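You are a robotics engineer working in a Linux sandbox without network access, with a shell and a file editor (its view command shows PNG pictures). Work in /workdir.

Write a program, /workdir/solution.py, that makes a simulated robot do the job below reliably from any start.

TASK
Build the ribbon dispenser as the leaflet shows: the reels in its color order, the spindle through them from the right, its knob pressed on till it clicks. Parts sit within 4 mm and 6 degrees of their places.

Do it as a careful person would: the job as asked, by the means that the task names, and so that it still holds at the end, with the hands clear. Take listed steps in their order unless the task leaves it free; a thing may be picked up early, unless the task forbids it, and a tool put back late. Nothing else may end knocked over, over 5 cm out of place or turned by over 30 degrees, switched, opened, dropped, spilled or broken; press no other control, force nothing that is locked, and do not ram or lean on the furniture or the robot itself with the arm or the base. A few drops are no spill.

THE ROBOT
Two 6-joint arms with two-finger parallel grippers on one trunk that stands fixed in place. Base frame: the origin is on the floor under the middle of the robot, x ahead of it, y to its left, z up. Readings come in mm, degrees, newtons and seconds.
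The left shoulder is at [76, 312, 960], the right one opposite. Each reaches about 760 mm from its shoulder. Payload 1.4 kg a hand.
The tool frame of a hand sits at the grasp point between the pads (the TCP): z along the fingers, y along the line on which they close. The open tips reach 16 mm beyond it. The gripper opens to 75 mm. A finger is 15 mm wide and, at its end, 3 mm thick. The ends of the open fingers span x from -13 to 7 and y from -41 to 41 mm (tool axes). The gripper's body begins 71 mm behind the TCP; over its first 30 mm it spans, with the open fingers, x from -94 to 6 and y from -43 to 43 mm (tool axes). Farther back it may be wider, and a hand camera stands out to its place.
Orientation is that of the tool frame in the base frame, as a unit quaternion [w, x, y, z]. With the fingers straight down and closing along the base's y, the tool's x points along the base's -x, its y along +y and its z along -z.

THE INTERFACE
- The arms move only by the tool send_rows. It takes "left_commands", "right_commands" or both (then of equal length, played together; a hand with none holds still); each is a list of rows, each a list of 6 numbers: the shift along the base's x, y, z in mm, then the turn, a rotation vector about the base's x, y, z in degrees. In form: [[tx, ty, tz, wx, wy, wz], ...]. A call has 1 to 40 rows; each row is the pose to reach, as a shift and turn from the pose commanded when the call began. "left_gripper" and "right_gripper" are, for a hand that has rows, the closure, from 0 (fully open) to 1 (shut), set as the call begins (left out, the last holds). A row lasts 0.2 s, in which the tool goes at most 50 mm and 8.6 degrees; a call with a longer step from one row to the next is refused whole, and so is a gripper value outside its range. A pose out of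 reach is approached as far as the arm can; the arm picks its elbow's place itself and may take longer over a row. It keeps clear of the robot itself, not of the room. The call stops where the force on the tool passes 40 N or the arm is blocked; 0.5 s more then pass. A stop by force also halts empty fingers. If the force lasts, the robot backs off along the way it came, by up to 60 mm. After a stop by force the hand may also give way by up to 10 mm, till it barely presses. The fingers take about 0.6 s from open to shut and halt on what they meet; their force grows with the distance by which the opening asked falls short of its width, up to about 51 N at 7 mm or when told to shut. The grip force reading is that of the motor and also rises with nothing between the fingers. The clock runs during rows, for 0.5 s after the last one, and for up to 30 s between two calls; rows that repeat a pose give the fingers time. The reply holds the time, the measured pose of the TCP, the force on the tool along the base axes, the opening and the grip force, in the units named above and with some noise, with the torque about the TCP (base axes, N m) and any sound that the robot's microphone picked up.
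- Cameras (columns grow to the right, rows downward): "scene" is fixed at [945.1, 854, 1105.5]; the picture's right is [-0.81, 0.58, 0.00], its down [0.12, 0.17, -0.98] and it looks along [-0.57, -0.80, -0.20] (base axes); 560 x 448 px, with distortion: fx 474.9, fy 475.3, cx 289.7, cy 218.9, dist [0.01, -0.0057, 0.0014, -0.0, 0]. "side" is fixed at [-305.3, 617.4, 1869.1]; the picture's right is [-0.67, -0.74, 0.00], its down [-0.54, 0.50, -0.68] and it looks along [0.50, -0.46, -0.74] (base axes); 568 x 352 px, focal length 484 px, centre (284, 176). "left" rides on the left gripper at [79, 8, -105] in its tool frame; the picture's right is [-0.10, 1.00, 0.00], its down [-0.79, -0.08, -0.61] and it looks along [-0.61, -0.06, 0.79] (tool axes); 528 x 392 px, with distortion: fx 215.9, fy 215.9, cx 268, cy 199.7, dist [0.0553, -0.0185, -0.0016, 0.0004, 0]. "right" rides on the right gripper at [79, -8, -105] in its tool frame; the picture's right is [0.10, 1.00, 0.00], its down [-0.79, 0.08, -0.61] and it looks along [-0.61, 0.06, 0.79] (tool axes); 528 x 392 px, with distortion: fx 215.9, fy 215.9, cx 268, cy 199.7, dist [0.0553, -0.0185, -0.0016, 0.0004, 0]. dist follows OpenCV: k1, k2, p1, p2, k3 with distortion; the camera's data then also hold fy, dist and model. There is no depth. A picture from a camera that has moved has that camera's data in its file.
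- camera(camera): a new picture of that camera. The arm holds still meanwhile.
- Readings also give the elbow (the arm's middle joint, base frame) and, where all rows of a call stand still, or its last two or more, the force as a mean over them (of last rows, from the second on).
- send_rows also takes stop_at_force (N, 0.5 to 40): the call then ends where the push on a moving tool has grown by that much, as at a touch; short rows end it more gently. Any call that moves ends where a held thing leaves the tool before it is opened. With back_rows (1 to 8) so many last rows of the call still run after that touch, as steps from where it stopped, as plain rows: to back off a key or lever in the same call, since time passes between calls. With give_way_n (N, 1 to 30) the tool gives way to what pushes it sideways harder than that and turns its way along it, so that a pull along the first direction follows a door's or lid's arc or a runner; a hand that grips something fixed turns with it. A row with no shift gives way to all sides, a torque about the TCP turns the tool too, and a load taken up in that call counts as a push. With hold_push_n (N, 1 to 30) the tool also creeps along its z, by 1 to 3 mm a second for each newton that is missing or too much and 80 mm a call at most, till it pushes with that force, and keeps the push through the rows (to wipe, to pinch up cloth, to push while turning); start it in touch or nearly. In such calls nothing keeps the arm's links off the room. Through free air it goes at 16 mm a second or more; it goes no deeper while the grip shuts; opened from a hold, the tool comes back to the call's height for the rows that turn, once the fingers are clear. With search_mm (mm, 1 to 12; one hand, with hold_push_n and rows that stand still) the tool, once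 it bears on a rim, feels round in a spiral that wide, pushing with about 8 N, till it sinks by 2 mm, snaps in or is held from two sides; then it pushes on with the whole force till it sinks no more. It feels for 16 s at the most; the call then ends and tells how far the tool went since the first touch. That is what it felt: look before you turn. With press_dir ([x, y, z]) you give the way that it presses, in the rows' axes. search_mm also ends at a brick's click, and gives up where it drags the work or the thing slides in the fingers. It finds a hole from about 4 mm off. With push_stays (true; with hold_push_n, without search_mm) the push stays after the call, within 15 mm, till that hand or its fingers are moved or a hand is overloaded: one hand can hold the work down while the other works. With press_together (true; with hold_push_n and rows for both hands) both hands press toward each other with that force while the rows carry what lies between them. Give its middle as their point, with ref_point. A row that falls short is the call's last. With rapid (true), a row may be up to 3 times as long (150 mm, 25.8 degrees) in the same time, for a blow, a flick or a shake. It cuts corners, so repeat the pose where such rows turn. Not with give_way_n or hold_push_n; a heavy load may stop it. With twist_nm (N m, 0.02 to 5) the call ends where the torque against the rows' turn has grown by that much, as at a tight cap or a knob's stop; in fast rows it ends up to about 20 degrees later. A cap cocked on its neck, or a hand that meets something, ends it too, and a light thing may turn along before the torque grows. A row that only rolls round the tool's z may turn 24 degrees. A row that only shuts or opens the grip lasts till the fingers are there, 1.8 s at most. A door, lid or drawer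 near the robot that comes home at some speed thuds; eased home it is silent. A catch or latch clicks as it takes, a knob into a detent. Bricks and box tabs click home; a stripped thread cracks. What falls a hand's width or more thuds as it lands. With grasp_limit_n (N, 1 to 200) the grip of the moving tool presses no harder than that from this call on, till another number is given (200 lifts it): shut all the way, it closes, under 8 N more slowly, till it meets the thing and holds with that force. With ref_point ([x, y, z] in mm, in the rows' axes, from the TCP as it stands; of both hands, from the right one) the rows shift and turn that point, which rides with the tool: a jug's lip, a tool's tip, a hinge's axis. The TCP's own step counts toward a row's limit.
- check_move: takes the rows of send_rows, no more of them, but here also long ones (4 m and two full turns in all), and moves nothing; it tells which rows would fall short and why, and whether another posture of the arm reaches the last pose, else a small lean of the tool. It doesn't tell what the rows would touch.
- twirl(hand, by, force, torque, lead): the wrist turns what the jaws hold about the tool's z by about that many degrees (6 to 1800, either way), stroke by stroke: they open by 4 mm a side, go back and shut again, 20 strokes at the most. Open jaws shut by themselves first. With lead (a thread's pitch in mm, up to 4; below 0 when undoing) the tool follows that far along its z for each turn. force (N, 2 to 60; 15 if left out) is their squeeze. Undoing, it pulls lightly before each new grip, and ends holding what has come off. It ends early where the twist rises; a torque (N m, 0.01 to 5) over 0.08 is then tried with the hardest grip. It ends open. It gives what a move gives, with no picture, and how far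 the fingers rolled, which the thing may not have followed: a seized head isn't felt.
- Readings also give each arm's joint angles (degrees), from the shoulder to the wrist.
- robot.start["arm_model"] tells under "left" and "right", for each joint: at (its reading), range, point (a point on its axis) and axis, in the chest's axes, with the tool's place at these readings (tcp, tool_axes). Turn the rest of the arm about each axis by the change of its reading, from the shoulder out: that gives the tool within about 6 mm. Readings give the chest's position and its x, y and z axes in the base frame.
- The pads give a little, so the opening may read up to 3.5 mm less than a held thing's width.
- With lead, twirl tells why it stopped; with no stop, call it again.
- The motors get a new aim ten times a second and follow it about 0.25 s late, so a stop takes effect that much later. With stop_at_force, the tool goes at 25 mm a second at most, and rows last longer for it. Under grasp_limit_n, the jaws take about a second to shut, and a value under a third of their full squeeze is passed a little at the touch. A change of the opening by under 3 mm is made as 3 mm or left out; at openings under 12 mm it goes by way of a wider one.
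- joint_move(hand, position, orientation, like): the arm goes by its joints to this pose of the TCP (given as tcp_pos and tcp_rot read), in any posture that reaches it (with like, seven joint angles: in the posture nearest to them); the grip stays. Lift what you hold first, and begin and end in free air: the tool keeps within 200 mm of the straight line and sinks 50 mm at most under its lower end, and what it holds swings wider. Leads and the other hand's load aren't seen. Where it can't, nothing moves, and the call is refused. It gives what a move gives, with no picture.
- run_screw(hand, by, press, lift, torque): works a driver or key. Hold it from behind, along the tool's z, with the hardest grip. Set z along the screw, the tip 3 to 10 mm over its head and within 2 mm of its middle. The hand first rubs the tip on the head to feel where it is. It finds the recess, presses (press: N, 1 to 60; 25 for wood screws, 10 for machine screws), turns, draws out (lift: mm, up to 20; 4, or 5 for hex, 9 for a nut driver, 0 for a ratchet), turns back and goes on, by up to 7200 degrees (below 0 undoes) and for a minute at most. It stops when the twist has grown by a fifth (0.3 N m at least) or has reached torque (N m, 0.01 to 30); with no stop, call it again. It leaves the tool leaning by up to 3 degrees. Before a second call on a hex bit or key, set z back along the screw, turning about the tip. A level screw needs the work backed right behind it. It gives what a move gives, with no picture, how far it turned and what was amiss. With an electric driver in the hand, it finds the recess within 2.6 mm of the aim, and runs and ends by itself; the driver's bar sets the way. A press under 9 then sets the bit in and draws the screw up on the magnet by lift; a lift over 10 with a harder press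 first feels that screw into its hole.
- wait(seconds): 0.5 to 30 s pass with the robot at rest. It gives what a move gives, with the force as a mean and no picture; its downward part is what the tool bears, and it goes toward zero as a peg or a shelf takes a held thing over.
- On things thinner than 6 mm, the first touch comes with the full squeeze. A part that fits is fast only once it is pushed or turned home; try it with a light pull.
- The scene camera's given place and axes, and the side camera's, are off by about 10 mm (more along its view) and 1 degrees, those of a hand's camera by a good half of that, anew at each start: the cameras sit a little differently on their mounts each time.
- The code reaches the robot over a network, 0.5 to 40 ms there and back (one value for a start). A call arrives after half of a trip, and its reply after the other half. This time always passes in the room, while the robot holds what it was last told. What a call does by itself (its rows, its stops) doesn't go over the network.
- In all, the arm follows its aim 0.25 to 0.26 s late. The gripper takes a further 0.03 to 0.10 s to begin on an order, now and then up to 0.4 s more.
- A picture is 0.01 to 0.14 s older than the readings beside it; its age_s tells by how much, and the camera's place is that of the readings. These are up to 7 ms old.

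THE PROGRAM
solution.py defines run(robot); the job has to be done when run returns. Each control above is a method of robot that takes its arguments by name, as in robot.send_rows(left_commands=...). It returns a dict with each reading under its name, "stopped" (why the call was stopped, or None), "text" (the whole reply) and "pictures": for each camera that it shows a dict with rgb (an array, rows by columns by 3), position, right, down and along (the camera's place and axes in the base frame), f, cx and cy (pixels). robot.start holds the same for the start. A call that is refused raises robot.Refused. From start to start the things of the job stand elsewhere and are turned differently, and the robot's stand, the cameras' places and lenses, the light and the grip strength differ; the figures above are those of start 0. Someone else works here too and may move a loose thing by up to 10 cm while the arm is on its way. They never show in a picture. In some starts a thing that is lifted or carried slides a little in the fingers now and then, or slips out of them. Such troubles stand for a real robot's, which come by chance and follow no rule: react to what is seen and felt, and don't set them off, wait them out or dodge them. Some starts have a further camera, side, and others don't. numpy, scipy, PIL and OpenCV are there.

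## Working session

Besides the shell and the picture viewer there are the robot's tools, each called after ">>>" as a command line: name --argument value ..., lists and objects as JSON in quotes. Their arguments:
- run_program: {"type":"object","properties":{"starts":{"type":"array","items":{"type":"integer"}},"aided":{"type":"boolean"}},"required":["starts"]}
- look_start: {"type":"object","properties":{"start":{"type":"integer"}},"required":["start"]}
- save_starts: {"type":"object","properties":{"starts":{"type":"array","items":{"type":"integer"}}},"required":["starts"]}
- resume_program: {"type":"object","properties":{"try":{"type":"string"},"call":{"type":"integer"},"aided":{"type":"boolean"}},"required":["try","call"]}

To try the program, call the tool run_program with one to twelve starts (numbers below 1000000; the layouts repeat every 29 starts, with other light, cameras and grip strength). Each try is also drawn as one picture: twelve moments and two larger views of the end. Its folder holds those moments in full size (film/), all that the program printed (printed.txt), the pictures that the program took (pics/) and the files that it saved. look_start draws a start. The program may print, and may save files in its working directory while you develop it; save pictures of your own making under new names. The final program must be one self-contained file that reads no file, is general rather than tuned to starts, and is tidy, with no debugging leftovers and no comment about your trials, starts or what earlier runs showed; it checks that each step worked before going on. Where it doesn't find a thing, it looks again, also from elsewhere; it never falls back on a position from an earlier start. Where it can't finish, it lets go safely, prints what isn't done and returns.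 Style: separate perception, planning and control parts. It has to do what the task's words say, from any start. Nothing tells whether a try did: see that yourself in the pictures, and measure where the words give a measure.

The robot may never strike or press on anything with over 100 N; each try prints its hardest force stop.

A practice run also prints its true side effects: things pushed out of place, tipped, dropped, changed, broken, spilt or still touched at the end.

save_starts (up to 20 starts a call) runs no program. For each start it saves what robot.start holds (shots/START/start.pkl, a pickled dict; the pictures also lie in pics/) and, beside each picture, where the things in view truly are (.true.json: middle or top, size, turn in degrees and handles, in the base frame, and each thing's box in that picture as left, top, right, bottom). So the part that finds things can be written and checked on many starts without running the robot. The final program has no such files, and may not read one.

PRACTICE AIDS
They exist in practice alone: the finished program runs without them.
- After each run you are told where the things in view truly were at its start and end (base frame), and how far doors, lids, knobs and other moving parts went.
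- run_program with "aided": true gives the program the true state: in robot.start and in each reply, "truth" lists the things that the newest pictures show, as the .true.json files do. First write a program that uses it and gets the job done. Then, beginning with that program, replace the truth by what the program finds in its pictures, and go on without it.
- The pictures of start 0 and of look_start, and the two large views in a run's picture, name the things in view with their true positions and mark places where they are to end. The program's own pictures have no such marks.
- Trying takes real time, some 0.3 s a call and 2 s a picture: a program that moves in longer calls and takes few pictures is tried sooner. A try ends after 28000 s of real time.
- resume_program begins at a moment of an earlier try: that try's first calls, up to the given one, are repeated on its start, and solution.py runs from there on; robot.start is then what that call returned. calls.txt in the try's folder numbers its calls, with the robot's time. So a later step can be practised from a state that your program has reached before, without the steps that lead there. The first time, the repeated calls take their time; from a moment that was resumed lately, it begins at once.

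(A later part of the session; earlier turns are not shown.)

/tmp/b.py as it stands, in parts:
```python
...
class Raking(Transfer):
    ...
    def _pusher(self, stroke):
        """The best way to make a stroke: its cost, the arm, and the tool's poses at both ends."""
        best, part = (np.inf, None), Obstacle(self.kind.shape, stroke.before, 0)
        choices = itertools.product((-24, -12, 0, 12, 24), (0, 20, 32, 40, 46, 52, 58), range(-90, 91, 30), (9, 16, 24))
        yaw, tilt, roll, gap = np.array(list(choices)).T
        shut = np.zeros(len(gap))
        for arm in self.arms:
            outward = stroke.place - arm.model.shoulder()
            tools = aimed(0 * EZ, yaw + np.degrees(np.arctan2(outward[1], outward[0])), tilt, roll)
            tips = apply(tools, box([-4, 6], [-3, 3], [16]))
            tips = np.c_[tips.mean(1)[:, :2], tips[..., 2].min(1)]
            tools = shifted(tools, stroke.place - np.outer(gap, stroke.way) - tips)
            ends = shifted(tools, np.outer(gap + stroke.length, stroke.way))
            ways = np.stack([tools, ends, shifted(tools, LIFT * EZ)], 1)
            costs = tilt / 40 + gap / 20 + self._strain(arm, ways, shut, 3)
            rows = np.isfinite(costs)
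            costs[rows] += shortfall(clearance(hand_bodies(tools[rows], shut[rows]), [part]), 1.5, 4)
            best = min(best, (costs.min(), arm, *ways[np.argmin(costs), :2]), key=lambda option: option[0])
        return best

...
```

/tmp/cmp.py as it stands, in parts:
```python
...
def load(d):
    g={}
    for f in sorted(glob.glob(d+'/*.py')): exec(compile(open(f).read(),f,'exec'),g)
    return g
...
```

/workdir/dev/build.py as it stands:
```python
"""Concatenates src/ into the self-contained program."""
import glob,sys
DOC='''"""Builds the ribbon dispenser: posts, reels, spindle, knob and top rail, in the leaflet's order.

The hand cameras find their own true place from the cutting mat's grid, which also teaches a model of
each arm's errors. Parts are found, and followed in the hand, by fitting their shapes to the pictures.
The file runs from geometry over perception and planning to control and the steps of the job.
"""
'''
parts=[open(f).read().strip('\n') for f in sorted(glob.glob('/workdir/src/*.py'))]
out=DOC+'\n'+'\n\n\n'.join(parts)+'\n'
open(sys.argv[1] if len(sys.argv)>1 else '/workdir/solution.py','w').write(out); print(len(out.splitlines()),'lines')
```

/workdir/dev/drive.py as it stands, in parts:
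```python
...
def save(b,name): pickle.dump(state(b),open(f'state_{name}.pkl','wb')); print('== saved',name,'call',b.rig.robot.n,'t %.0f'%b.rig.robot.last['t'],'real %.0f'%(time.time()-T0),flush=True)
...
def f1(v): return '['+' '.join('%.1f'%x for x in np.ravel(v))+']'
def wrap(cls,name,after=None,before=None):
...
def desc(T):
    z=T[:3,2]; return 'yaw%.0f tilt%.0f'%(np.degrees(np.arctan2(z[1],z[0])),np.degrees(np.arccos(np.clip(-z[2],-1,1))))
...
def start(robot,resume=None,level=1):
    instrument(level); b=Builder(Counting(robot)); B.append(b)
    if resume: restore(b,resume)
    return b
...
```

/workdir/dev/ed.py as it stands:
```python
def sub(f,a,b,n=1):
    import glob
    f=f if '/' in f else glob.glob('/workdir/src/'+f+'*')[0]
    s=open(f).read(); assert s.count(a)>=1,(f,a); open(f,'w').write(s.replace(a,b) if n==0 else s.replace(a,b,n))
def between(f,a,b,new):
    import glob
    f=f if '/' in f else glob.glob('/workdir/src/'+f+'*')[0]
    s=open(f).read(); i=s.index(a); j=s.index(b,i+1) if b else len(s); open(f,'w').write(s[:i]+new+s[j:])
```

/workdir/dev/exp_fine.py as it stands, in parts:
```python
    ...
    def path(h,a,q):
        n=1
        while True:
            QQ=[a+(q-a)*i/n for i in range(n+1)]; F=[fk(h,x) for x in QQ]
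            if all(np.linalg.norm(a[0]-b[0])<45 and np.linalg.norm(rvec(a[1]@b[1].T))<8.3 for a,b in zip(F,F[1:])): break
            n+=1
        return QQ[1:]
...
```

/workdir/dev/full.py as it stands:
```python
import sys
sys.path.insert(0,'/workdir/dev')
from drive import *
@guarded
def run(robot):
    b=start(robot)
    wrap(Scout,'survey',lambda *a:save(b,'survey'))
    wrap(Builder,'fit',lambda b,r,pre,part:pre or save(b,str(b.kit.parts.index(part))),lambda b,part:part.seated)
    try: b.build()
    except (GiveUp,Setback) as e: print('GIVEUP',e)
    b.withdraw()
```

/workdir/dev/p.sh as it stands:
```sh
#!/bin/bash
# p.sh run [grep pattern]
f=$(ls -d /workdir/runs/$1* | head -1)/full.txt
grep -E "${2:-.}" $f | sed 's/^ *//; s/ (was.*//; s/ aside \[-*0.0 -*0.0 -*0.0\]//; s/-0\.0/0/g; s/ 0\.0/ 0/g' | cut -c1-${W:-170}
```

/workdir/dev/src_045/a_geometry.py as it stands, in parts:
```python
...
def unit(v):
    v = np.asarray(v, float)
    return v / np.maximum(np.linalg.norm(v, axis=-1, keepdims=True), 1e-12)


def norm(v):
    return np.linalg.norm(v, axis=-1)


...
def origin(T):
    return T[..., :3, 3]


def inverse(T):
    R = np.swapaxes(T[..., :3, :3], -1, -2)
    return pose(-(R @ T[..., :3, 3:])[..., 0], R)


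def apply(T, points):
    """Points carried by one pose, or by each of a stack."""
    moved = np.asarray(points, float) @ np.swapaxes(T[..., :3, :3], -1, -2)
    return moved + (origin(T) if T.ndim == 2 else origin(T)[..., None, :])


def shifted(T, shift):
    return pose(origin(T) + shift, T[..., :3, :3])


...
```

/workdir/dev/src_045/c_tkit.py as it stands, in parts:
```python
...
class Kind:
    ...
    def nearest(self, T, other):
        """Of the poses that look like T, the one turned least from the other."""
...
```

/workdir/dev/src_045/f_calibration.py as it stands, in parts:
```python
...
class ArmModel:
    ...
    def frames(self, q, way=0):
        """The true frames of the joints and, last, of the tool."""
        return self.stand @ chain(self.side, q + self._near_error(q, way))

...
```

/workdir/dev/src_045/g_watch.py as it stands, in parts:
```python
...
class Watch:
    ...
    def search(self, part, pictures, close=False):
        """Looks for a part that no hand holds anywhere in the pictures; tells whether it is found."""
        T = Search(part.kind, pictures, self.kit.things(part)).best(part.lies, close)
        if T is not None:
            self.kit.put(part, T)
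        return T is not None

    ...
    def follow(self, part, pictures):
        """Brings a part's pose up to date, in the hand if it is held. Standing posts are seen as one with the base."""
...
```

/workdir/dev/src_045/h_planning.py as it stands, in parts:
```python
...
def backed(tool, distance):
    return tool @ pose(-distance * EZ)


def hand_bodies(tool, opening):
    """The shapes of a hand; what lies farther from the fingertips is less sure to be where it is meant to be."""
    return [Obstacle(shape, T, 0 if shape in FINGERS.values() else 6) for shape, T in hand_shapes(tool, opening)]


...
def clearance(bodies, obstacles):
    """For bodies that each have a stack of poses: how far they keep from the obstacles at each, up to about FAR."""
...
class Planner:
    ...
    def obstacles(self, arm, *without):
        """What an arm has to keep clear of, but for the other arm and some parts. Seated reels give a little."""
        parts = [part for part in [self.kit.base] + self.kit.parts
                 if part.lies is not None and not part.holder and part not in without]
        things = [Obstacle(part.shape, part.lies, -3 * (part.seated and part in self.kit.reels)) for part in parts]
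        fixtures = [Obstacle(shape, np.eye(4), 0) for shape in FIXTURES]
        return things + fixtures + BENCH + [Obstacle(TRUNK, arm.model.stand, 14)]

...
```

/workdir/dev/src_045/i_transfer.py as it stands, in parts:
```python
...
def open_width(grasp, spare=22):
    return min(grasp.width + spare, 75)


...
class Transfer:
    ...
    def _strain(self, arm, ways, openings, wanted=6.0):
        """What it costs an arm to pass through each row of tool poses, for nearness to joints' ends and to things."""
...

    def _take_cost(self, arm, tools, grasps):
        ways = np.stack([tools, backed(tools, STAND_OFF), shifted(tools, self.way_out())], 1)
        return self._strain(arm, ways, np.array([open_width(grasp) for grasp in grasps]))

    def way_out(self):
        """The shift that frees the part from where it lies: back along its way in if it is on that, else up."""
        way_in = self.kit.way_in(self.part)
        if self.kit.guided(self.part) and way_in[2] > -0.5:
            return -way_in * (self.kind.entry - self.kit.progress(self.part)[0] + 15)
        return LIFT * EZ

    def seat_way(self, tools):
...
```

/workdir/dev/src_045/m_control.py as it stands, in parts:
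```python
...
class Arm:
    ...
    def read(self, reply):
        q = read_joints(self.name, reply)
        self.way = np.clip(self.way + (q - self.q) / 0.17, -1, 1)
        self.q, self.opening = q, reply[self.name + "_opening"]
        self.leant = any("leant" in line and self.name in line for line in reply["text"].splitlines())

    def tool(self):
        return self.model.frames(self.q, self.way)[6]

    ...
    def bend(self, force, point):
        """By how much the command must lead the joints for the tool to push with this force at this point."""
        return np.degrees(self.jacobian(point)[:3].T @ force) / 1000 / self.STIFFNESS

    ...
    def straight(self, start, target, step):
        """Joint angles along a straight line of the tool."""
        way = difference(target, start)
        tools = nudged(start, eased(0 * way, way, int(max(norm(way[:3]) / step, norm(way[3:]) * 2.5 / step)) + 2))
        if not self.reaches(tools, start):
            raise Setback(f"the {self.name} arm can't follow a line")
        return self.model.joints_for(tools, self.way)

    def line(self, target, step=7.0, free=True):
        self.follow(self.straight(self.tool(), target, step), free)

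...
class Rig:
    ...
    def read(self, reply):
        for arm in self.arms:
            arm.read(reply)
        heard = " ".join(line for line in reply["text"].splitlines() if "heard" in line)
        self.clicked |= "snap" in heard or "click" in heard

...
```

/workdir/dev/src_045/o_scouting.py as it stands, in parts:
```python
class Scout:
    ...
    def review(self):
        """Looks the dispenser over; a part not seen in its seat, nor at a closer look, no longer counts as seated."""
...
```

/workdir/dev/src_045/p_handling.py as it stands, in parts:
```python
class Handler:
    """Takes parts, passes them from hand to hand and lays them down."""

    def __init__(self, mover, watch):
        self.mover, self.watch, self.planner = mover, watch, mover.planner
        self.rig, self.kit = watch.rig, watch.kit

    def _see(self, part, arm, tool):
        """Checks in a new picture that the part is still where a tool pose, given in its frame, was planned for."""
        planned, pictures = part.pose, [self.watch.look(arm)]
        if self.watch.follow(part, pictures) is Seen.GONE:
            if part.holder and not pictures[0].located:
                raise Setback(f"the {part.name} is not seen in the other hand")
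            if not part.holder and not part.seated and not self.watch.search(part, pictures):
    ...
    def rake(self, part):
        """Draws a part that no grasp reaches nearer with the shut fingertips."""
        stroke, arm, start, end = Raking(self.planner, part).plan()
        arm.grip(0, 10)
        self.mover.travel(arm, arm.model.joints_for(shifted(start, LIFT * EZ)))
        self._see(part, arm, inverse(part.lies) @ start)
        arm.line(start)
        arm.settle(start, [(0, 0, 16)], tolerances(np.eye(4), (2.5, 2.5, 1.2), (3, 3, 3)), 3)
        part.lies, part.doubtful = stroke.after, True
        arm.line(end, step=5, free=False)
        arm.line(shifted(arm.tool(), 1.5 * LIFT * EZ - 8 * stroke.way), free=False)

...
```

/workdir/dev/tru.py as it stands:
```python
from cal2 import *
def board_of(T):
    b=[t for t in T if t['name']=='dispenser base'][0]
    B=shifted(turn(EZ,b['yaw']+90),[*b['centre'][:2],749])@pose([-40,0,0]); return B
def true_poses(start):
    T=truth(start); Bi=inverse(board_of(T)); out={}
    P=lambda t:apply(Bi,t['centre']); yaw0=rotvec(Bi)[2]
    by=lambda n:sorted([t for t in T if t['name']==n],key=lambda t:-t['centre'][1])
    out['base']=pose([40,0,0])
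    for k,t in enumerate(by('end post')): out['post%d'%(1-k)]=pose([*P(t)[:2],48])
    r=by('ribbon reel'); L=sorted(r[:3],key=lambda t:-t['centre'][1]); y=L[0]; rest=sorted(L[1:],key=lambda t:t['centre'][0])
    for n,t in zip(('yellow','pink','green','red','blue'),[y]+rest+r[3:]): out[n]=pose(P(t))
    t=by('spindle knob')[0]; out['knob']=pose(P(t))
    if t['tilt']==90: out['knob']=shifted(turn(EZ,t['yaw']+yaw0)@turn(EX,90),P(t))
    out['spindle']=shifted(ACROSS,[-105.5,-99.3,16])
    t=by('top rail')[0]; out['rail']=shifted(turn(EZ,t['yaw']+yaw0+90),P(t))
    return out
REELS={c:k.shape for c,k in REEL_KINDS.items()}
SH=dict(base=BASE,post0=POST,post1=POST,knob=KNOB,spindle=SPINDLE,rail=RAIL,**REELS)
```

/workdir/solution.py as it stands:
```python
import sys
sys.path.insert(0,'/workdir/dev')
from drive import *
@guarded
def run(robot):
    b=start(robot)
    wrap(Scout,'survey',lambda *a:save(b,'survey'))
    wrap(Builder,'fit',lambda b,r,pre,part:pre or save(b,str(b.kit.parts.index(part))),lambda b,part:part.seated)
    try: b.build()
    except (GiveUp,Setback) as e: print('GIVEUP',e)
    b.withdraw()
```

View /workdir/view/a.png

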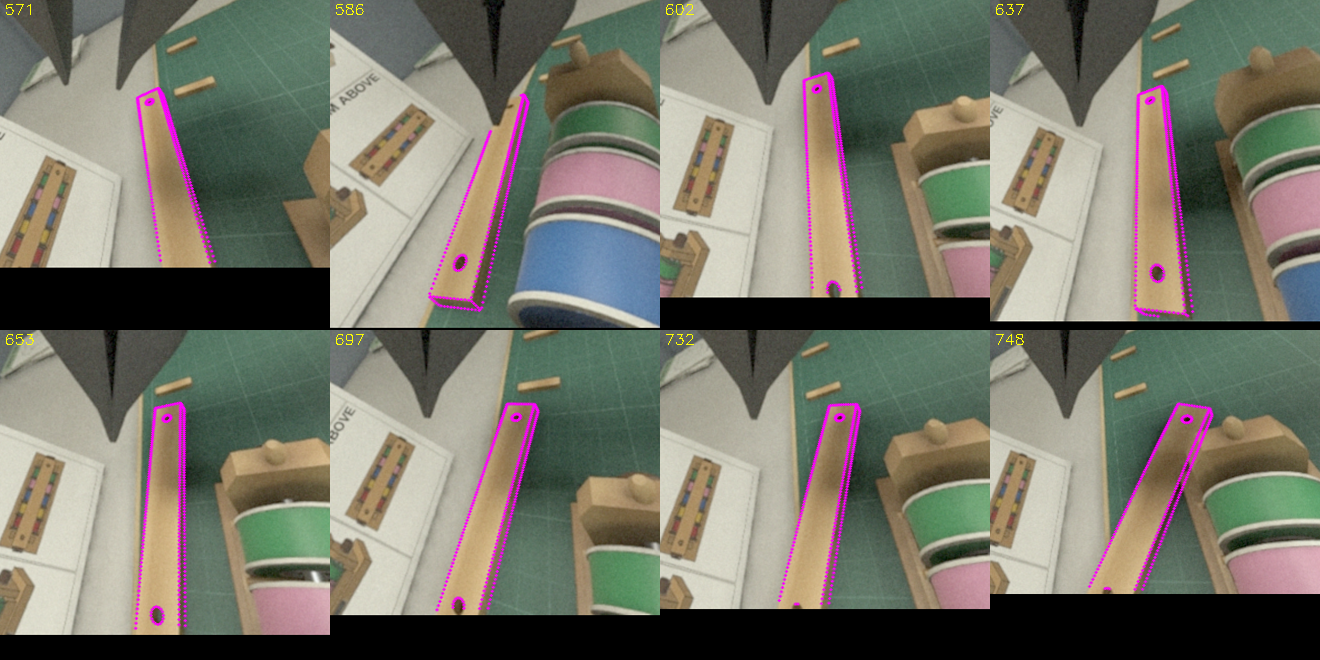

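```bash
cd /workdir && cat > dev/t.py <<'E'
from drive import *
run=sys.argv[1]
f=glob.glob(f'/workdir/runs/{run}*')[0]
M=pickle.load(open(f+'/moves.pkl','rb')); L=pickle.load(open(f+'/log.pkl','rb'))
st=pickle.load(open(f+'/state_9.pkl','rb')) if os.path.exists(f+'/state_9.pkl') else pickle.load(open(f+'/state_8.pkl','rb'))
models={a['name']:a['model'] for a in st['arms']}
import re
rakes=[int(re.match(r'\[(\d+)',l).group(1)) for l in open(f+'/full.txt') if 'RAKE' in l]
for n in rakes:
    m=[m for m in M if m['n']>n and not m['free']]
    m=[x for x in m if x['n']>[e['n'] for e in L if e['n']>n][0]][0]
    md=models[m['name']]; T=[md.frames(q)[6] for q in (m['start'],m['path'][-1],m['end'])]
    tip=[apply(t,box([-4,6],[-3,3],[16])) for t in T]
    print(n,desc(T[0]),'x axis',f1(T[0][:3,0]),'tip start',f1([*tip[0].mean(0)[:2],tip[0][:,2].min()]),'aim',f1([*tip[1].mean(0)[:2],tip[1][:,2].min()]),'end',f1([*tip[2].mean(0)[:2],tip[2][:,2].min()]))
E
cd dev && python3 t.py 045_start124; python3 t.py 045_start125; grep -c RAKE ../runs/04[1-5]*/full.txt | grep -v ':0'
```

```text
571 yaw20 tilt52 x axis [-0.3 0.9 -0.0] tip start [164.1 -260.4 3.4] aim [156.4 -202.1 3.1] end [156.2 -203.6 2.1]
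586 yaw26 tilt46 x axis [0.1 -0.9 -0.4] tip start [186.6 -180.5 3.4] aim [80.2 -192.4 3.4] end [80.5 -191.9 2.1]
602 yaw27 tilt45 x axis [0.1 -0.9 -0.4] tip start [169.0 -169.1 3.6] aim [84.7 -171.4 3.4] end [91.0 -171.8 10.3]
620 yaw16 tilt39 x axis [-0.6 0.7 -0.3] tip start [59.0 -157.2 2.9] aim [116.5 -175.3 3.3] end [113.5 -174.8 2.2]
637 yaw25 tilt41 x axis [0.0 -0.9 -0.3] tip start [167.8 -191.5 2.5] aim [69.4 -191.7 3.4] end [69.8 -191.3 2.9]
653 yaw26 tilt40 x axis [0.0 -0.9 -0.3] tip start [148.4 -182.5 2.9] aim [83.6 -175.8 3.4] end [90.3 -176.5 10.7]
668 yaw33 tilt46 x axis [-0.8 0.5 -0.4] tip start [90.0 -111.5 3.5] aim [128.1 -120.9 3.3] end [125.6 -120.4 3.2]
682 yaw26 tilt46 x axis [0.1 -0.9 -0.4] tip start [172.0 -185.4 3.9] aim [67.3 -176.0 3.4] end [67.9 -175.3 3.2]
697 yaw25 tilt40 x axis [0.0 -0.9 -0.3] tip start [161.0 -186.5 2.9] aim [75.5 -172.4 3.5] end [76.7 -171.7 4.0]
717 yaw26 tilt40 x axis [0.0 -0.9 -0.3] tip start [136.3 -186.6 3.8] aim [74.3 -166.4 3.4] end [74.1 -166.0 2.7]
732 yaw16 tilt33 x axis [-0.3 1.0 0.0] tip start [129.2 -184.7 2.4] aim [76.5 -165.8 3.4] end [80.2 -166.7 7.8]
583 yaw-45 tilt46 x axis [0.4 0.9 -0.4] tip start [189.4 -405.9 4.8] aim [97.1 -376.5 3.5] end [98.9 -375.6 4.0]
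598 yaw-22 tilt46 x axis [0.4 0.9 0.0] tip start [183.8 -423.9 2.5] aim [77.7 -382.2 3.5] end [81.4 -384.8 6.6]
../runs/041_start64/full.txt:2
../runs/041_start67/full.txt:3
../runs/041_start75/full.txt:1
../runs/041_start76/full.txt:6
../runs/041_start84/full.txt:1
../runs/041_start87/full.txt:3
../runs/042_start66/full.txt:9
../runs/044_start104/full.txt:1
../runs/044_start105/full.txt:4
../runs/044_start93/full.txt:2
../runs/044_start95/full.txt:4
../runs/044_start96/full.txt:2
../runs/045_start116/full.txt:2
../runs/045_start122/full.txt:2
../runs/045_start124/full.txt:11
../runs/045_start125/full.txt:2
../runs/045_start134/full.txt:4
../runs/045_start142/full.txt:1
```

```bash
cd /workdir && cat > dev/t.py <<'E'
from drive import *
import re
def overhang(T,way,top):
    a,b=(apply(T,box(x,y,[z])) for x,y,z in (([-4,6],[-3,3],16),([-28,6.5],[-7,7],-10)))
    d=b-a; at=a+d*((top-a[:,2])/d[:,2])[:,None]; k=np.argmax(at@way); return np.degrees(np.arctan2(d[k]@way,d[k,2]))
rows=[]
for f in sorted(glob.glob('/workdir/runs/04[1-9]_*')):
    txt=open(f+'/full.txt').read()
    if 'RAKE' not in txt: continue
    M=pickle.load(open(f+'/moves.pkl','rb')); L=pickle.load(open(f+'/log.pkl','rb'))
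    st=pickle.load(open(sorted(glob.glob(f+'/state_?.pkl'))[-1],'rb')); models={a['name']:a['model'] for a in st['arms']}
    lines=txt.splitlines()
    for i,l in enumerate(lines):
        if 'RAKE' not in l: continue
        n=int(re.match(r'\[(\d+)',l).group(1)); v=[np.array(x.split(),float) for x in re.findall(r'\[([-\d. ]+)\]',l)][1:]; length=float(re.search(r'\] ([\d.]+) to',l).group(1))
        place,way=v[1],unit(v[2]); later=[e for e in L if e['n']>n]; before=later[0]['parts']['top rail']
        nxt=[int(re.match(r'\[(\d+)',x).group(1)) for x in lines[i+1:] if re.match(r'\[\d+\] (RAKE|PLAN)',x)]
        if not nxt or before is None: continue
        after=[e for e in L if e['n']<=nxt[0]][-1]['parts']['top rail']; after=RAIL_KIND.nearest(after,before)
        m=[x for x in M if x['n']>later[0]['n'] and not x['free']][0]; md=models[m['name']]; T=md.frames(m['start'])[6]
        got=(apply(after@inverse(before),place)-place)@way; top=apply(before,RAIL.cloud); top=top[norm((top-place)[:,:2])<10,2].max() if (norm((top-place)[:,:2])<10).any() else 12
        zend=apply(md.frames(m['end'])[6],box([-4,6],[-3,3],[16]))[:,2].min()
        rows.append((overhang(T,way,top),f[-11:],n,desc(T),f1(place),'top %.0f'%top,'len %.0f got %.0f zend %.0f'%(length,got,zend)))
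for r in sorted(rows): print('%.0f'%r[0],*r[1:])
E
cd dev && python3 t.py
```

```text
-32 44_start105 577 yaw3 tilt46 [192.3 -314.6 -1.2] top 8 len 50 got 47 zend -3
-12 45_start124 571 yaw20 tilt52 [162.4 -251.1 3.5] top 12 len 50 got 52 zend 2
-2 042_start66 631 yaw9 tilt47 [166.0 -251.3 3.5] top 12 len 30 got 29 zend 7
-1 044_start95 602 yaw9 tilt46 [166.0 -250.8 3.5] top 12 len 30 got 29 zend 6
13 45_start124 620 yaw16 tilt39 [69.3 -158.8 3.5] top 12 len 50 got 53 zend 2
15 45_start124 668 yaw33 tilt46 [98.7 -114.5 3.5] top 12 len 30 got 35 zend 3
26 041_start76 528 yaw-2 tilt40 [159.5 -362.4 3.5] top 12 len 50 got 45 zend 9
29 44_start104 554 yaw11 tilt20 [124.5 -258.6 10.0] top 20 len 50 got 52 zend 12
29 45_start122 555 yaw-35 tilt20 [166.7 -268.5 3.5] top 10 len 50 got 54 zend 6
32 041_start76 582 yaw-8 tilt32 [128.3 -171.7 3.5] top 12 len 30 got 26 zend 10
35 041_start76 569 yaw6 tilt32 [131.3 -149.7 3.5] top 12 len 50 got 15 zend 8
35 45_start124 732 yaw16 tilt33 [113.8 -179.8 3.5] top 12 len 40 got 41 zend 8
35 45_start134 569 yaw14 tilt31 [142.4 -184.3 3.5] top 12 len 30 got 28 zend 6
36 042_start66 746 yaw25 tilt32 [112.9 -194.8 3.5] top 12 len 40 got 11 zend 11
37 041_start64 548 yaw-30 tilt32 [192.9 -342.3 -1.5] top 9 len 20 got 20 zend 3
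37 042_start66 762 yaw13 tilt32 [98.9 -205.0 3.5] top 12 len 30 got 22 zend 11
37 45_start122 541 yaw-29 tilt31 [192.9 -342.4 -1.3] top 8 len 20 got 18 zend 4
38 45_start142 515 yaw36 tilt32 [142.0 -187.3 7.9] top 20 len 90 got 53 zend 8
38 044_start93 533 yaw-14 tilt20 [166.9 -268.8 3.5] top 10 len 50 got 49 zend 8
38 041_start75 557 yaw-34 tilt32 [134.4 -313.7 10.0] top 19 len 70 got 54 zend 11
38 044_start93 519 yaw-28 tilt32 [192.8 -342.3 -1.4] top 8 len 20 got 17 zend 3
38 041_start64 562 yaw-14 tilt19 [164.8 -269.4 3.8] top 13 len 50 got 55 zend 8
39 041_start84 528 yaw-16 tilt32 [146.6 -219.9 10.0] top 23 len 70 got 59 zend 12
39 45_start116 508 yaw-38 tilt31 [135.3 -419.4 3.5] top 12 len 90 got 71 zend 3
39 041_start87 525 yaw-36 tilt32 [142.0 -405.6 3.5] top 12 len 50 got 19 zend 11
40 044_start95 651 yaw1 tilt32 [95.3 -211.2 3.5] top 12 len 20 got 19 zend 9
40 44_start105 546 yaw14 tilt32 [158.1 -188.9 3.5] top 12 len 50 got 7 zend 2
40 041_start76 556 yaw28 tilt32 [144.6 -168.2 3.5] top 12 len 50 got 6 zend 5
40 042_start66 730 yaw-2 tilt32 [119.5 -207.7 3.5] top 12 len 60 got 9 zend 6
40 044_start96 564 yaw-36 tilt32 [119.2 -412.1 6.9] top 16 len 50 got 49 zend 9
41 041_start76 542 yaw7 tilt32 [151.6 -138.2 3.5] top 12 len 90 got 15 zend 3
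41 45_start134 552 yaw15 tilt32 [154.3 -186.8 3.5] top 12 len 50 got 11 zend 3
41 041_start67 564 yaw-35 tilt32 [126.3 -402.6 7.1] top 15 len 40 got 23 zend 11
41 44_start105 561 yaw14 tilt32 [150.8 -187.2 3.5] top 12 len 40 got 17 zend 10
42 45_start124 717 yaw26 tilt40 [121.9 -181.4 3.5] top 12 len 50 got 9 zend 3
43 042_start66 712 yaw0 tilt31 [129.2 -208.3 3.5] top 12 len 80 got 10 zend 6
43 45_start124 697 yaw25 tilt40 [144.5 -184.3 3.5] top 12 len 70 got 23 zend 4
45 45_start134 536 yaw3 tilt32 [158.8 -197.7 3.5] top 12 len 40 got 3 zend 6
45 042_start66 694 yaw25 tilt40 [139.5 -193.1 3.5] top 12 len 80 got 9 zend 5
45 45_start124 653 yaw26 tilt40 [133.5 -180.2 3.5] top 12 len 50 got 18 zend 11
46 042_start66 678 yaw25 tilt40 [150.0 -192.3 3.5] top 12 len 90 got 10 zend 6
46 44_start105 531 yaw26 tilt40 [174.1 -189.5 3.5] top 12 len 30 got 16 zend 11
46 041_start76 513 yaw25 tilt40 [173.9 -199.1 3.5] top 12 len 60 got 15 zend 3
46 45_start134 521 yaw25 tilt40 [174.0 -189.5 3.5] top 12 len 30 got 16 zend 10
47 45_start124 637 yaw25 tilt41 [149.5 -191.1 3.5] top 12 len 80 got 17 zend 3
48 45_start116 493 yaw0 tilt32 [174.2 -395.5 3.5] top 10 len 80 got 30 zend 3
48 041_start87 494 yaw1 tilt32 [174.4 -395.3 3.5] top 10 len 80 got 5 zend 5
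48 041_start87 509 yaw-1 tilt33 [168.6 -408.1 3.5] top 11 len 90 got 26 zend 5
51 45_start124 682 yaw26 tilt46 [156.9 -184.3 3.5] top 12 len 90 got 12 zend 3
51 45_start124 602 yaw27 tilt45 [154.8 -169.7 3.5] top 11 len 70 got 58 zend 10
52 041_start67 534 yaw-45 tilt46 [173.2 -400.4 3.5] top 11 len 80 got 9 zend 4
52 044_start96 546 yaw-46 tilt46 [170.4 -413.6 3.5] top 11 len 70 got 41 zend 11
52 45_start125 583 yaw-45 tilt46 [173.4 -400.6 3.5] top 10 len 80 got 6 zend 4
53 044_start95 617 yaw28 tilt46 [169.2 -157.5 3.5] top 12 len 80 got 11 zend 2
53 041_start67 549 yaw-46 tilt46 [161.0 -410.7 3.5] top 12 len 80 got 33 zend 5
53 042_start66 663 yaw25 tilt46 [160.1 -194.0 3.5] top 12 len 90 got 10 zend 4
53 042_start66 647 yaw28 tilt46 [169.3 -157.4 3.5] top 12 len 80 got 11 zend 4
53 45_start124 586 yaw26 tilt46 [169.7 -182.3 3.5] top 12 len 90 got 15 zend 2
54 044_start95 633 yaw26 tilt46 [160.9 -194.2 3.5] top 12 len 90 got 62 zend 10
54 45_start125 598 yaw-22 tilt46 [161.9 -414.2 3.5] top 12 len 90 got 74 zend 7
```

```bash
cd /workdir && F=1 S=330 C=4 python3 dev/see.py 045_start125 top 130 609 613 617 619 631 640 683 692 2>&1 | tail -2; python3 - <<'E'
import sys; sys.path.insert(0,'/workdir/dev')
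from drive import *
L=pickle.load(open('/workdir/runs/045_start125/log.pkl','rb'))
for e in L:
    if 600<e['n']<696:
        T=e['parts']['top rail']; print(e['n'],e['located'],f1(origin(T)),'len',f1(T[:3,1]),'up',f1(T[:3,2]*10),'tool in rail',f1(origin(inverse(T)@e['tool'])),'closing',f1((inverse(T)@e['tool'])[:3,1]))
E
```

```text
602 True [173.6 -341.5 2.9] len [0.3 0.9 -0.1] up [1.4 0.1 9.9] tool in rail [20.8 -74.3 41.8] closing [0.6 -0.1 0.8]
609 True [168.6 -358.2 4.7] len [1.0 0.1 -0.1] up [0.8 0.1 10.0] tool in rail [32.3 -41.2 121.6] closing [-0.7 -0.4 -0.6]
613 True [168.6 -358.2 4.7] len [1.0 0.1 -0.1] up [0.8 0.1 10.0] tool in rail [-9.3 -26.9 138.6] closing [0.2 0.7 0.7]
617 True [169.0 -358.2 4.7] len [1.0 0.1 -0.1] up [0.9 0.1 10.0] tool in rail [-0.2 -75.0 38.0] closing [-1.0 0.0 -0.0]
619 True [169.0 -358.2 4.7] len [1.0 0.1 -0.1] up [0.9 0.1 10.0] tool in rail [0.4 -42.4 7.8] closing [-1.0 0.0 0.0]
631 True [168.7 -357.6 4.5] len [1.0 0.1 -0.1] up [0.8 0.1 10.0] tool in rail [-6.0 -30.0 133.4] closing [-0.8 -0.3 -0.6]
634 True [168.7 -357.6 4.5] len [1.0 0.1 -0.1] up [0.8 0.1 10.0] tool in rail [-23.2 -10.2 140.8] closing [0.2 0.7 0.7]
638 True [169.0 -357.5 4.6] len [1.0 0.1 -0.1] up [0.8 0.1 10.0] tool in rail [0.0 -70.6 46.1] closing [-1.0 -0.0 0.0]
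640 True [169.1 -357.5 4.5] len [1.0 0.1 -0.1] up [0.8 0.1 10.0] tool in rail [2.3 -42.2 16.2] closing [-1.0 0.0 0.0]
653 True [167.9 -358.4 4.5] len [1.0 0.1 -0.1] up [0.8 0.0 10.0] tool in rail [-4.9 -28.7 134.1] closing [-0.8 -0.3 -0.6]
656 True [167.9 -358.4 4.5] len [1.0 0.1 -0.1] up [0.8 0.0 10.0] tool in rail [-22.7 -11.3 139.0] closing [0.2 0.7 0.7]
660 True [167.9 -358.4 4.5] len [1.0 0.1 -0.1] up [0.8 0.0 10.0] tool in rail [-0.6 -76.8 35.3] closing [-1.0 -0.0 0.0]
665 True [167.8 -358.2 4.8] len [1.0 0.1 -0.1] up [0.8 0.1 10.0] tool in rail [3.3 -30.4 134.7] closing [-0.7 -0.5 -0.6]
669 True [167.8 -358.2 4.8] len [1.0 0.1 -0.1] up [0.8 0.1 10.0] tool in rail [-23.1 -11.2 141.0] closing [0.2 0.7 0.7]
673 True [168.1 -358.3 4.8] len [1.0 0.1 -0.1] up [0.9 0.1 10.0] tool in rail [-1.8 -75.0 38.7] closing [-1.0 0.0 -0.0]
675 True [168.1 -358.3 4.8] len [1.0 0.1 -0.1] up [0.9 0.1 10.0] tool in rail [0.8 -43.0 7.0] closing [-1.0 -0.0 0.0]
683 True [167.9 -357.8 4.5] len [1.0 0.1 -0.1] up [0.8 0.1 10.0] tool in rail [-4.3 -27.5 131.9] closing [-0.8 -0.3 -0.6]
686 True [167.9 -357.8 4.5] len [1.0 0.1 -0.1] up [0.8 0.1 10.0] tool in rail [-21.0 -10.4 142.9] closing [0.2 0.7 0.7]
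690 True [168.1 -357.6 4.6] len [1.0 0.1 -0.1] up [0.8 0.1 10.0] tool in rail [0.3 -123.1 45.3] closing [-1.0 0.0 0.0]
692 True [168.1 -357.6 4.6] len [1.0 0.1 -0.1] up [0.8 0.1 10.0] tool in rail [0.7 -94.5 10.3] closing [-1.0 -0.0 -0.0]
695 True [166.3 -357.9 30.5] len [1.0 0.1 -0.1] up [1.0 0.0 9.9] tool in rail [0.0 -94.6 10.4] closing [-1.0 0.0 -0.0]
```

View /workdir/view/a.png

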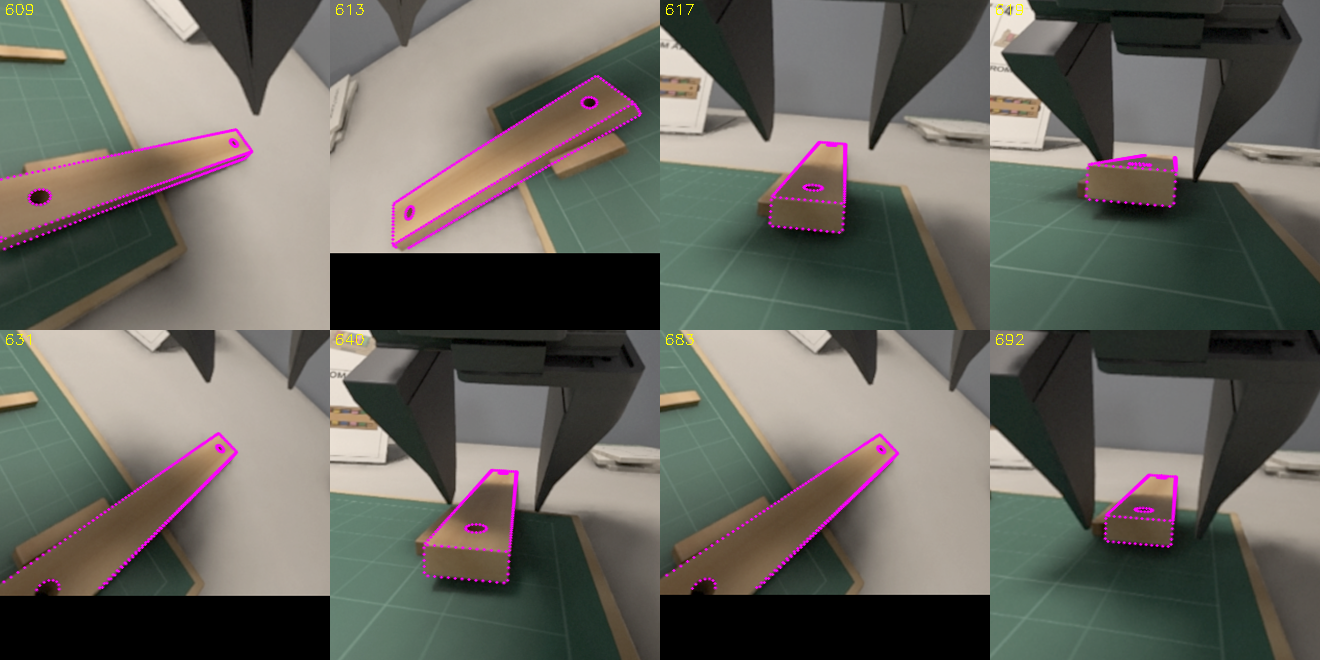

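```bash
cd /workdir/dev && cat > t.py <<'E'
from ed import *
between('i_','    def _take_cost','    def way_out','''    def _take_cost(self, arm, tools, grasps):
        """What it costs to come for the part with these grasps; the fingers must not shut on anything beside it."""
        ways = np.stack([tools, backed(tools, STAND_OFF), shifted(tools, self.way_out())], 1)
        costs = self._strain(arm, ways, np.array([open_width(grasp) for grasp in grasps]))
        for spare in (15, 8, 1):
            rows = np.flatnonzero(np.isfinite(costs))
            fingers = hand_bodies(tools[rows], np.array([open_width(grasps[k], spare) for k in rows]))[:2]
            costs[rows[clearance(fingers, self.obstacles[arm]) < 0]] = np.inf
        return costs

''')
sub('p_','''        """Draws a part that no grasp reaches nearer with the shut fingertips."""''','''        """Draws a part that no grasp reaches nearer with the shut fingertips.

        Fingers that lean over the part would ride up on it, so they are pressed down.
        """''')
sub('p_','''        arm.line(end, step=5, free=False)
''','''        down = arm.bend(-EZ * self.RAKE_FORCE * (start[:3, 2] @ stroke.way < -0.3), origin(start))
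        arm.follow(arm.straight(arm.tool(), end, 5) + down, free=False)
''')
sub('p_','''lays them down."""

''','''lays them down."""

    RAKE_FORCE = 3.5

''')
E
python3 t.py; cat > res.py <<'E'
import sys
sys.path.insert(0,'/workdir/dev')
from drive import *
@guarded
def run(robot):
    import re
    here=re.search(r'start(\d+)',os.getcwd()).group(1)
    b=start(robot,RES[here])
    wrap(Builder,'fit',lambda b,r,pre,part:pre or save(b,str(b.kit.parts.index(part))),lambda b,part:part.seated)
    try:
        for part in b.kit.parts: b.fit(part)
        b.scout.review()
    except (GiveUp,Setback) as e: print('GIVEUP',e)
RES={'124':'/workdir/runs/045_start124/state_8.pkl','125':'/workdir/runs/045_start125/state_8.pkl','66':'/workdir/runs/042_start66/state_8.pkl','76':'/workdir/runs/041_start76/state_8.pkl','95':'/workdir/runs/044_start95/state_8.pkl','87':'/workdir/runs/041_start87/state_8.pkl','105':'/workdir/runs/044_start105/state_8.pkl'}
E
cp res.py ../solution.py; cd ..; grep -H "saved 8" runs/{045_start12[45],042_start66,041_start76,044_start95,041_start87,044_start105}/full.txt
```

```text
runs/045_start124/full.txt:== saved 8 call 561 t 1067 real 991
runs/045_start125/full.txt:== saved 8 call 573 t 1068 real 993
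runs/042_start66/full.txt:== saved 8 call 622 t 1087 real 1099
runs/041_start76/full.txt:== saved 8 call 503 t 959 real 934
runs/044_start95/full.txt:== saved 8 call 592 t 1085 real 963
runs/041_start87/full.txt:== saved 8 call 485 t 899 real 904
runs/044_start105/full.txt:== saved 8 call 521 t 987 real 905
```

>>> resume_program --try "045_start124" --call 561 --aided true

```text
start 124: the program ran to its end; ended at 1325 s after 113 calls; force stops 0; side effects: none; picture: runs/046_start124/film.png
truly, at the start (base frame, mm): dispenser base middle [610.0, -91.0, 771.0], turned -90.0 degrees; end post middle [659.0, 110.0, 799.0], turned -90.0 degrees; end post middle [658.0, 190.0, 799.0], turned -90.0 degrees; ribbon reel middle [535.0, -290.0, 760.0], turned -133.0 degrees; ribbon reel middle [475.0, 256.0, 760.0], turned 52.0 degrees; ribbon reel middle [500.0, -479.0, 760.0], turned 177.0 degrees; ribbon reel middle [439.0, 111.0, 760.0], turned -124.0 degrees; ribbon reel middle [563.0, 159.0, 760.0], turned -122.0 degrees; reel spindle middle [465.0, -97.0, 765.0], turned -180.0 degrees; top rail middle [723.0, -242.0, 755.0], turned -83.0 degrees; spindle knob middle [455.0, -343.0, 759.0], turned -135.0 degrees
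truly, at the end (base frame, mm): dispenser base middle [610.0, -91.0, 771.0], turned -90.0 degrees; end post middle [610.0, -172.0, 805.0], turned -90.0 degrees; end post middle [609.0, -9.0, 805.0], turned -90.0 degrees; ribbon reel middle [610.0, -34.0, 802.0], turned -180.0 degrees; ribbon reel middle [610.0, -62.0, 802.0], turned -180.0 degrees; ribbon reel middle [610.0, -90.0, 803.0], turned -180.0 degrees; ribbon reel middle [610.0, -118.0, 802.0], turned -180.0 degrees; ribbon reel middle [610.0, -146.0, 802.0], turned -180.0 degrees; reel spindle middle [610.0, -94.0, 802.0], turned -180.0 degrees; top rail middle [610.0, -91.0, 849.0], turned -90.0 degrees; spindle knob middle [609.0, 8.0, 802.0], turned -180.0 degrees; ribbon dispenser board middle [570.0, -91.0, 752.0], turned -90.0 degrees; ribbon dispenser leaflet middle [887.0, -44.0, 873.0], turned -94.0 degrees
calls 674 pictures 24 real 775
seated: ['rig', 'lef', 'red', 'yel', 'blu', 'pin', 'gre', 'spi', 'kno', 'top']
```

```bash
cd /workdir; W=200 dev/p.sh 046_start124 | grep -v "line ->\|aimed\|measured" | head -20
```

```text
[571] RAKE right from [151.7 -151.7 6.0] at [162.4 -251.2 3.5] [-0.1 1.0 0] 50.0 to [145.6 -102.2 6.0] turn -2
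[586] top rail moved [0.2 2.2 0 0 0 -179.2]
[586] RAKE right from [145.8 -100.0 6.0] at [166.7 -154.4 3.5] [-1.0 -0.1 0] 70.0 to [108.0 -104.1 6.0] turn -32
[602] top rail moved [-12.6 -0.8 0 0 0 -175.8]
[602] PLAN top rail: right w30 yaw68 tilt30 air to left w12 at [-100.0 120.4 142.9] cost 3.5  1.0s
[610] grasped, opening 29.1
[621] top rail held moved [-0.5 -4.6 2.1 -0.2 -1.1 -2.5]
[628] grasped, opening 11.2
[629] PLAN top rail: left w12 yaw-74 tilt25 direct cost 0  0.2s
[665] SEATED top rail tips [-0.1 -0.6 0.2 -0.4 -0.6 -0.1] turn [0.1 0 -0.1] base [-0.2 0.6 -0.4]
== saved 9 call 665 t 1305 real 763
[674] REVIEW 0.2/0.8/0.3 0.2/0.7/0.2 -0.4/0.2/0.2 0.3/0.3/0.7 0.1/0.4/0.5 0.1/0.5/1.1 0.6/1.6/1.4 -1.2/0.6/0.0 -0.2/0.9/0.9 -0.2/0.5/0.2
calls 674 pictures 24 real 775
```

```bash
cd /workdir/dev && python3 - <<'E'
from ed import *
sub('i_','''            ends = shifted(tools, np.outer(gap + stroke.length, stroke.way))
''','''            ahead_of_tips = 3 + 14 * np.maximum(-tools[:, :3, 2] @ stroke.way, 0)
            ends = shifted(tools, np.outer(gap + stroke.length - ahead_of_tips, stroke.way))
''')
E
cp full.py ../solution.py; python3 build.py /tmp/b.py
```

```text
2863 lines
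```

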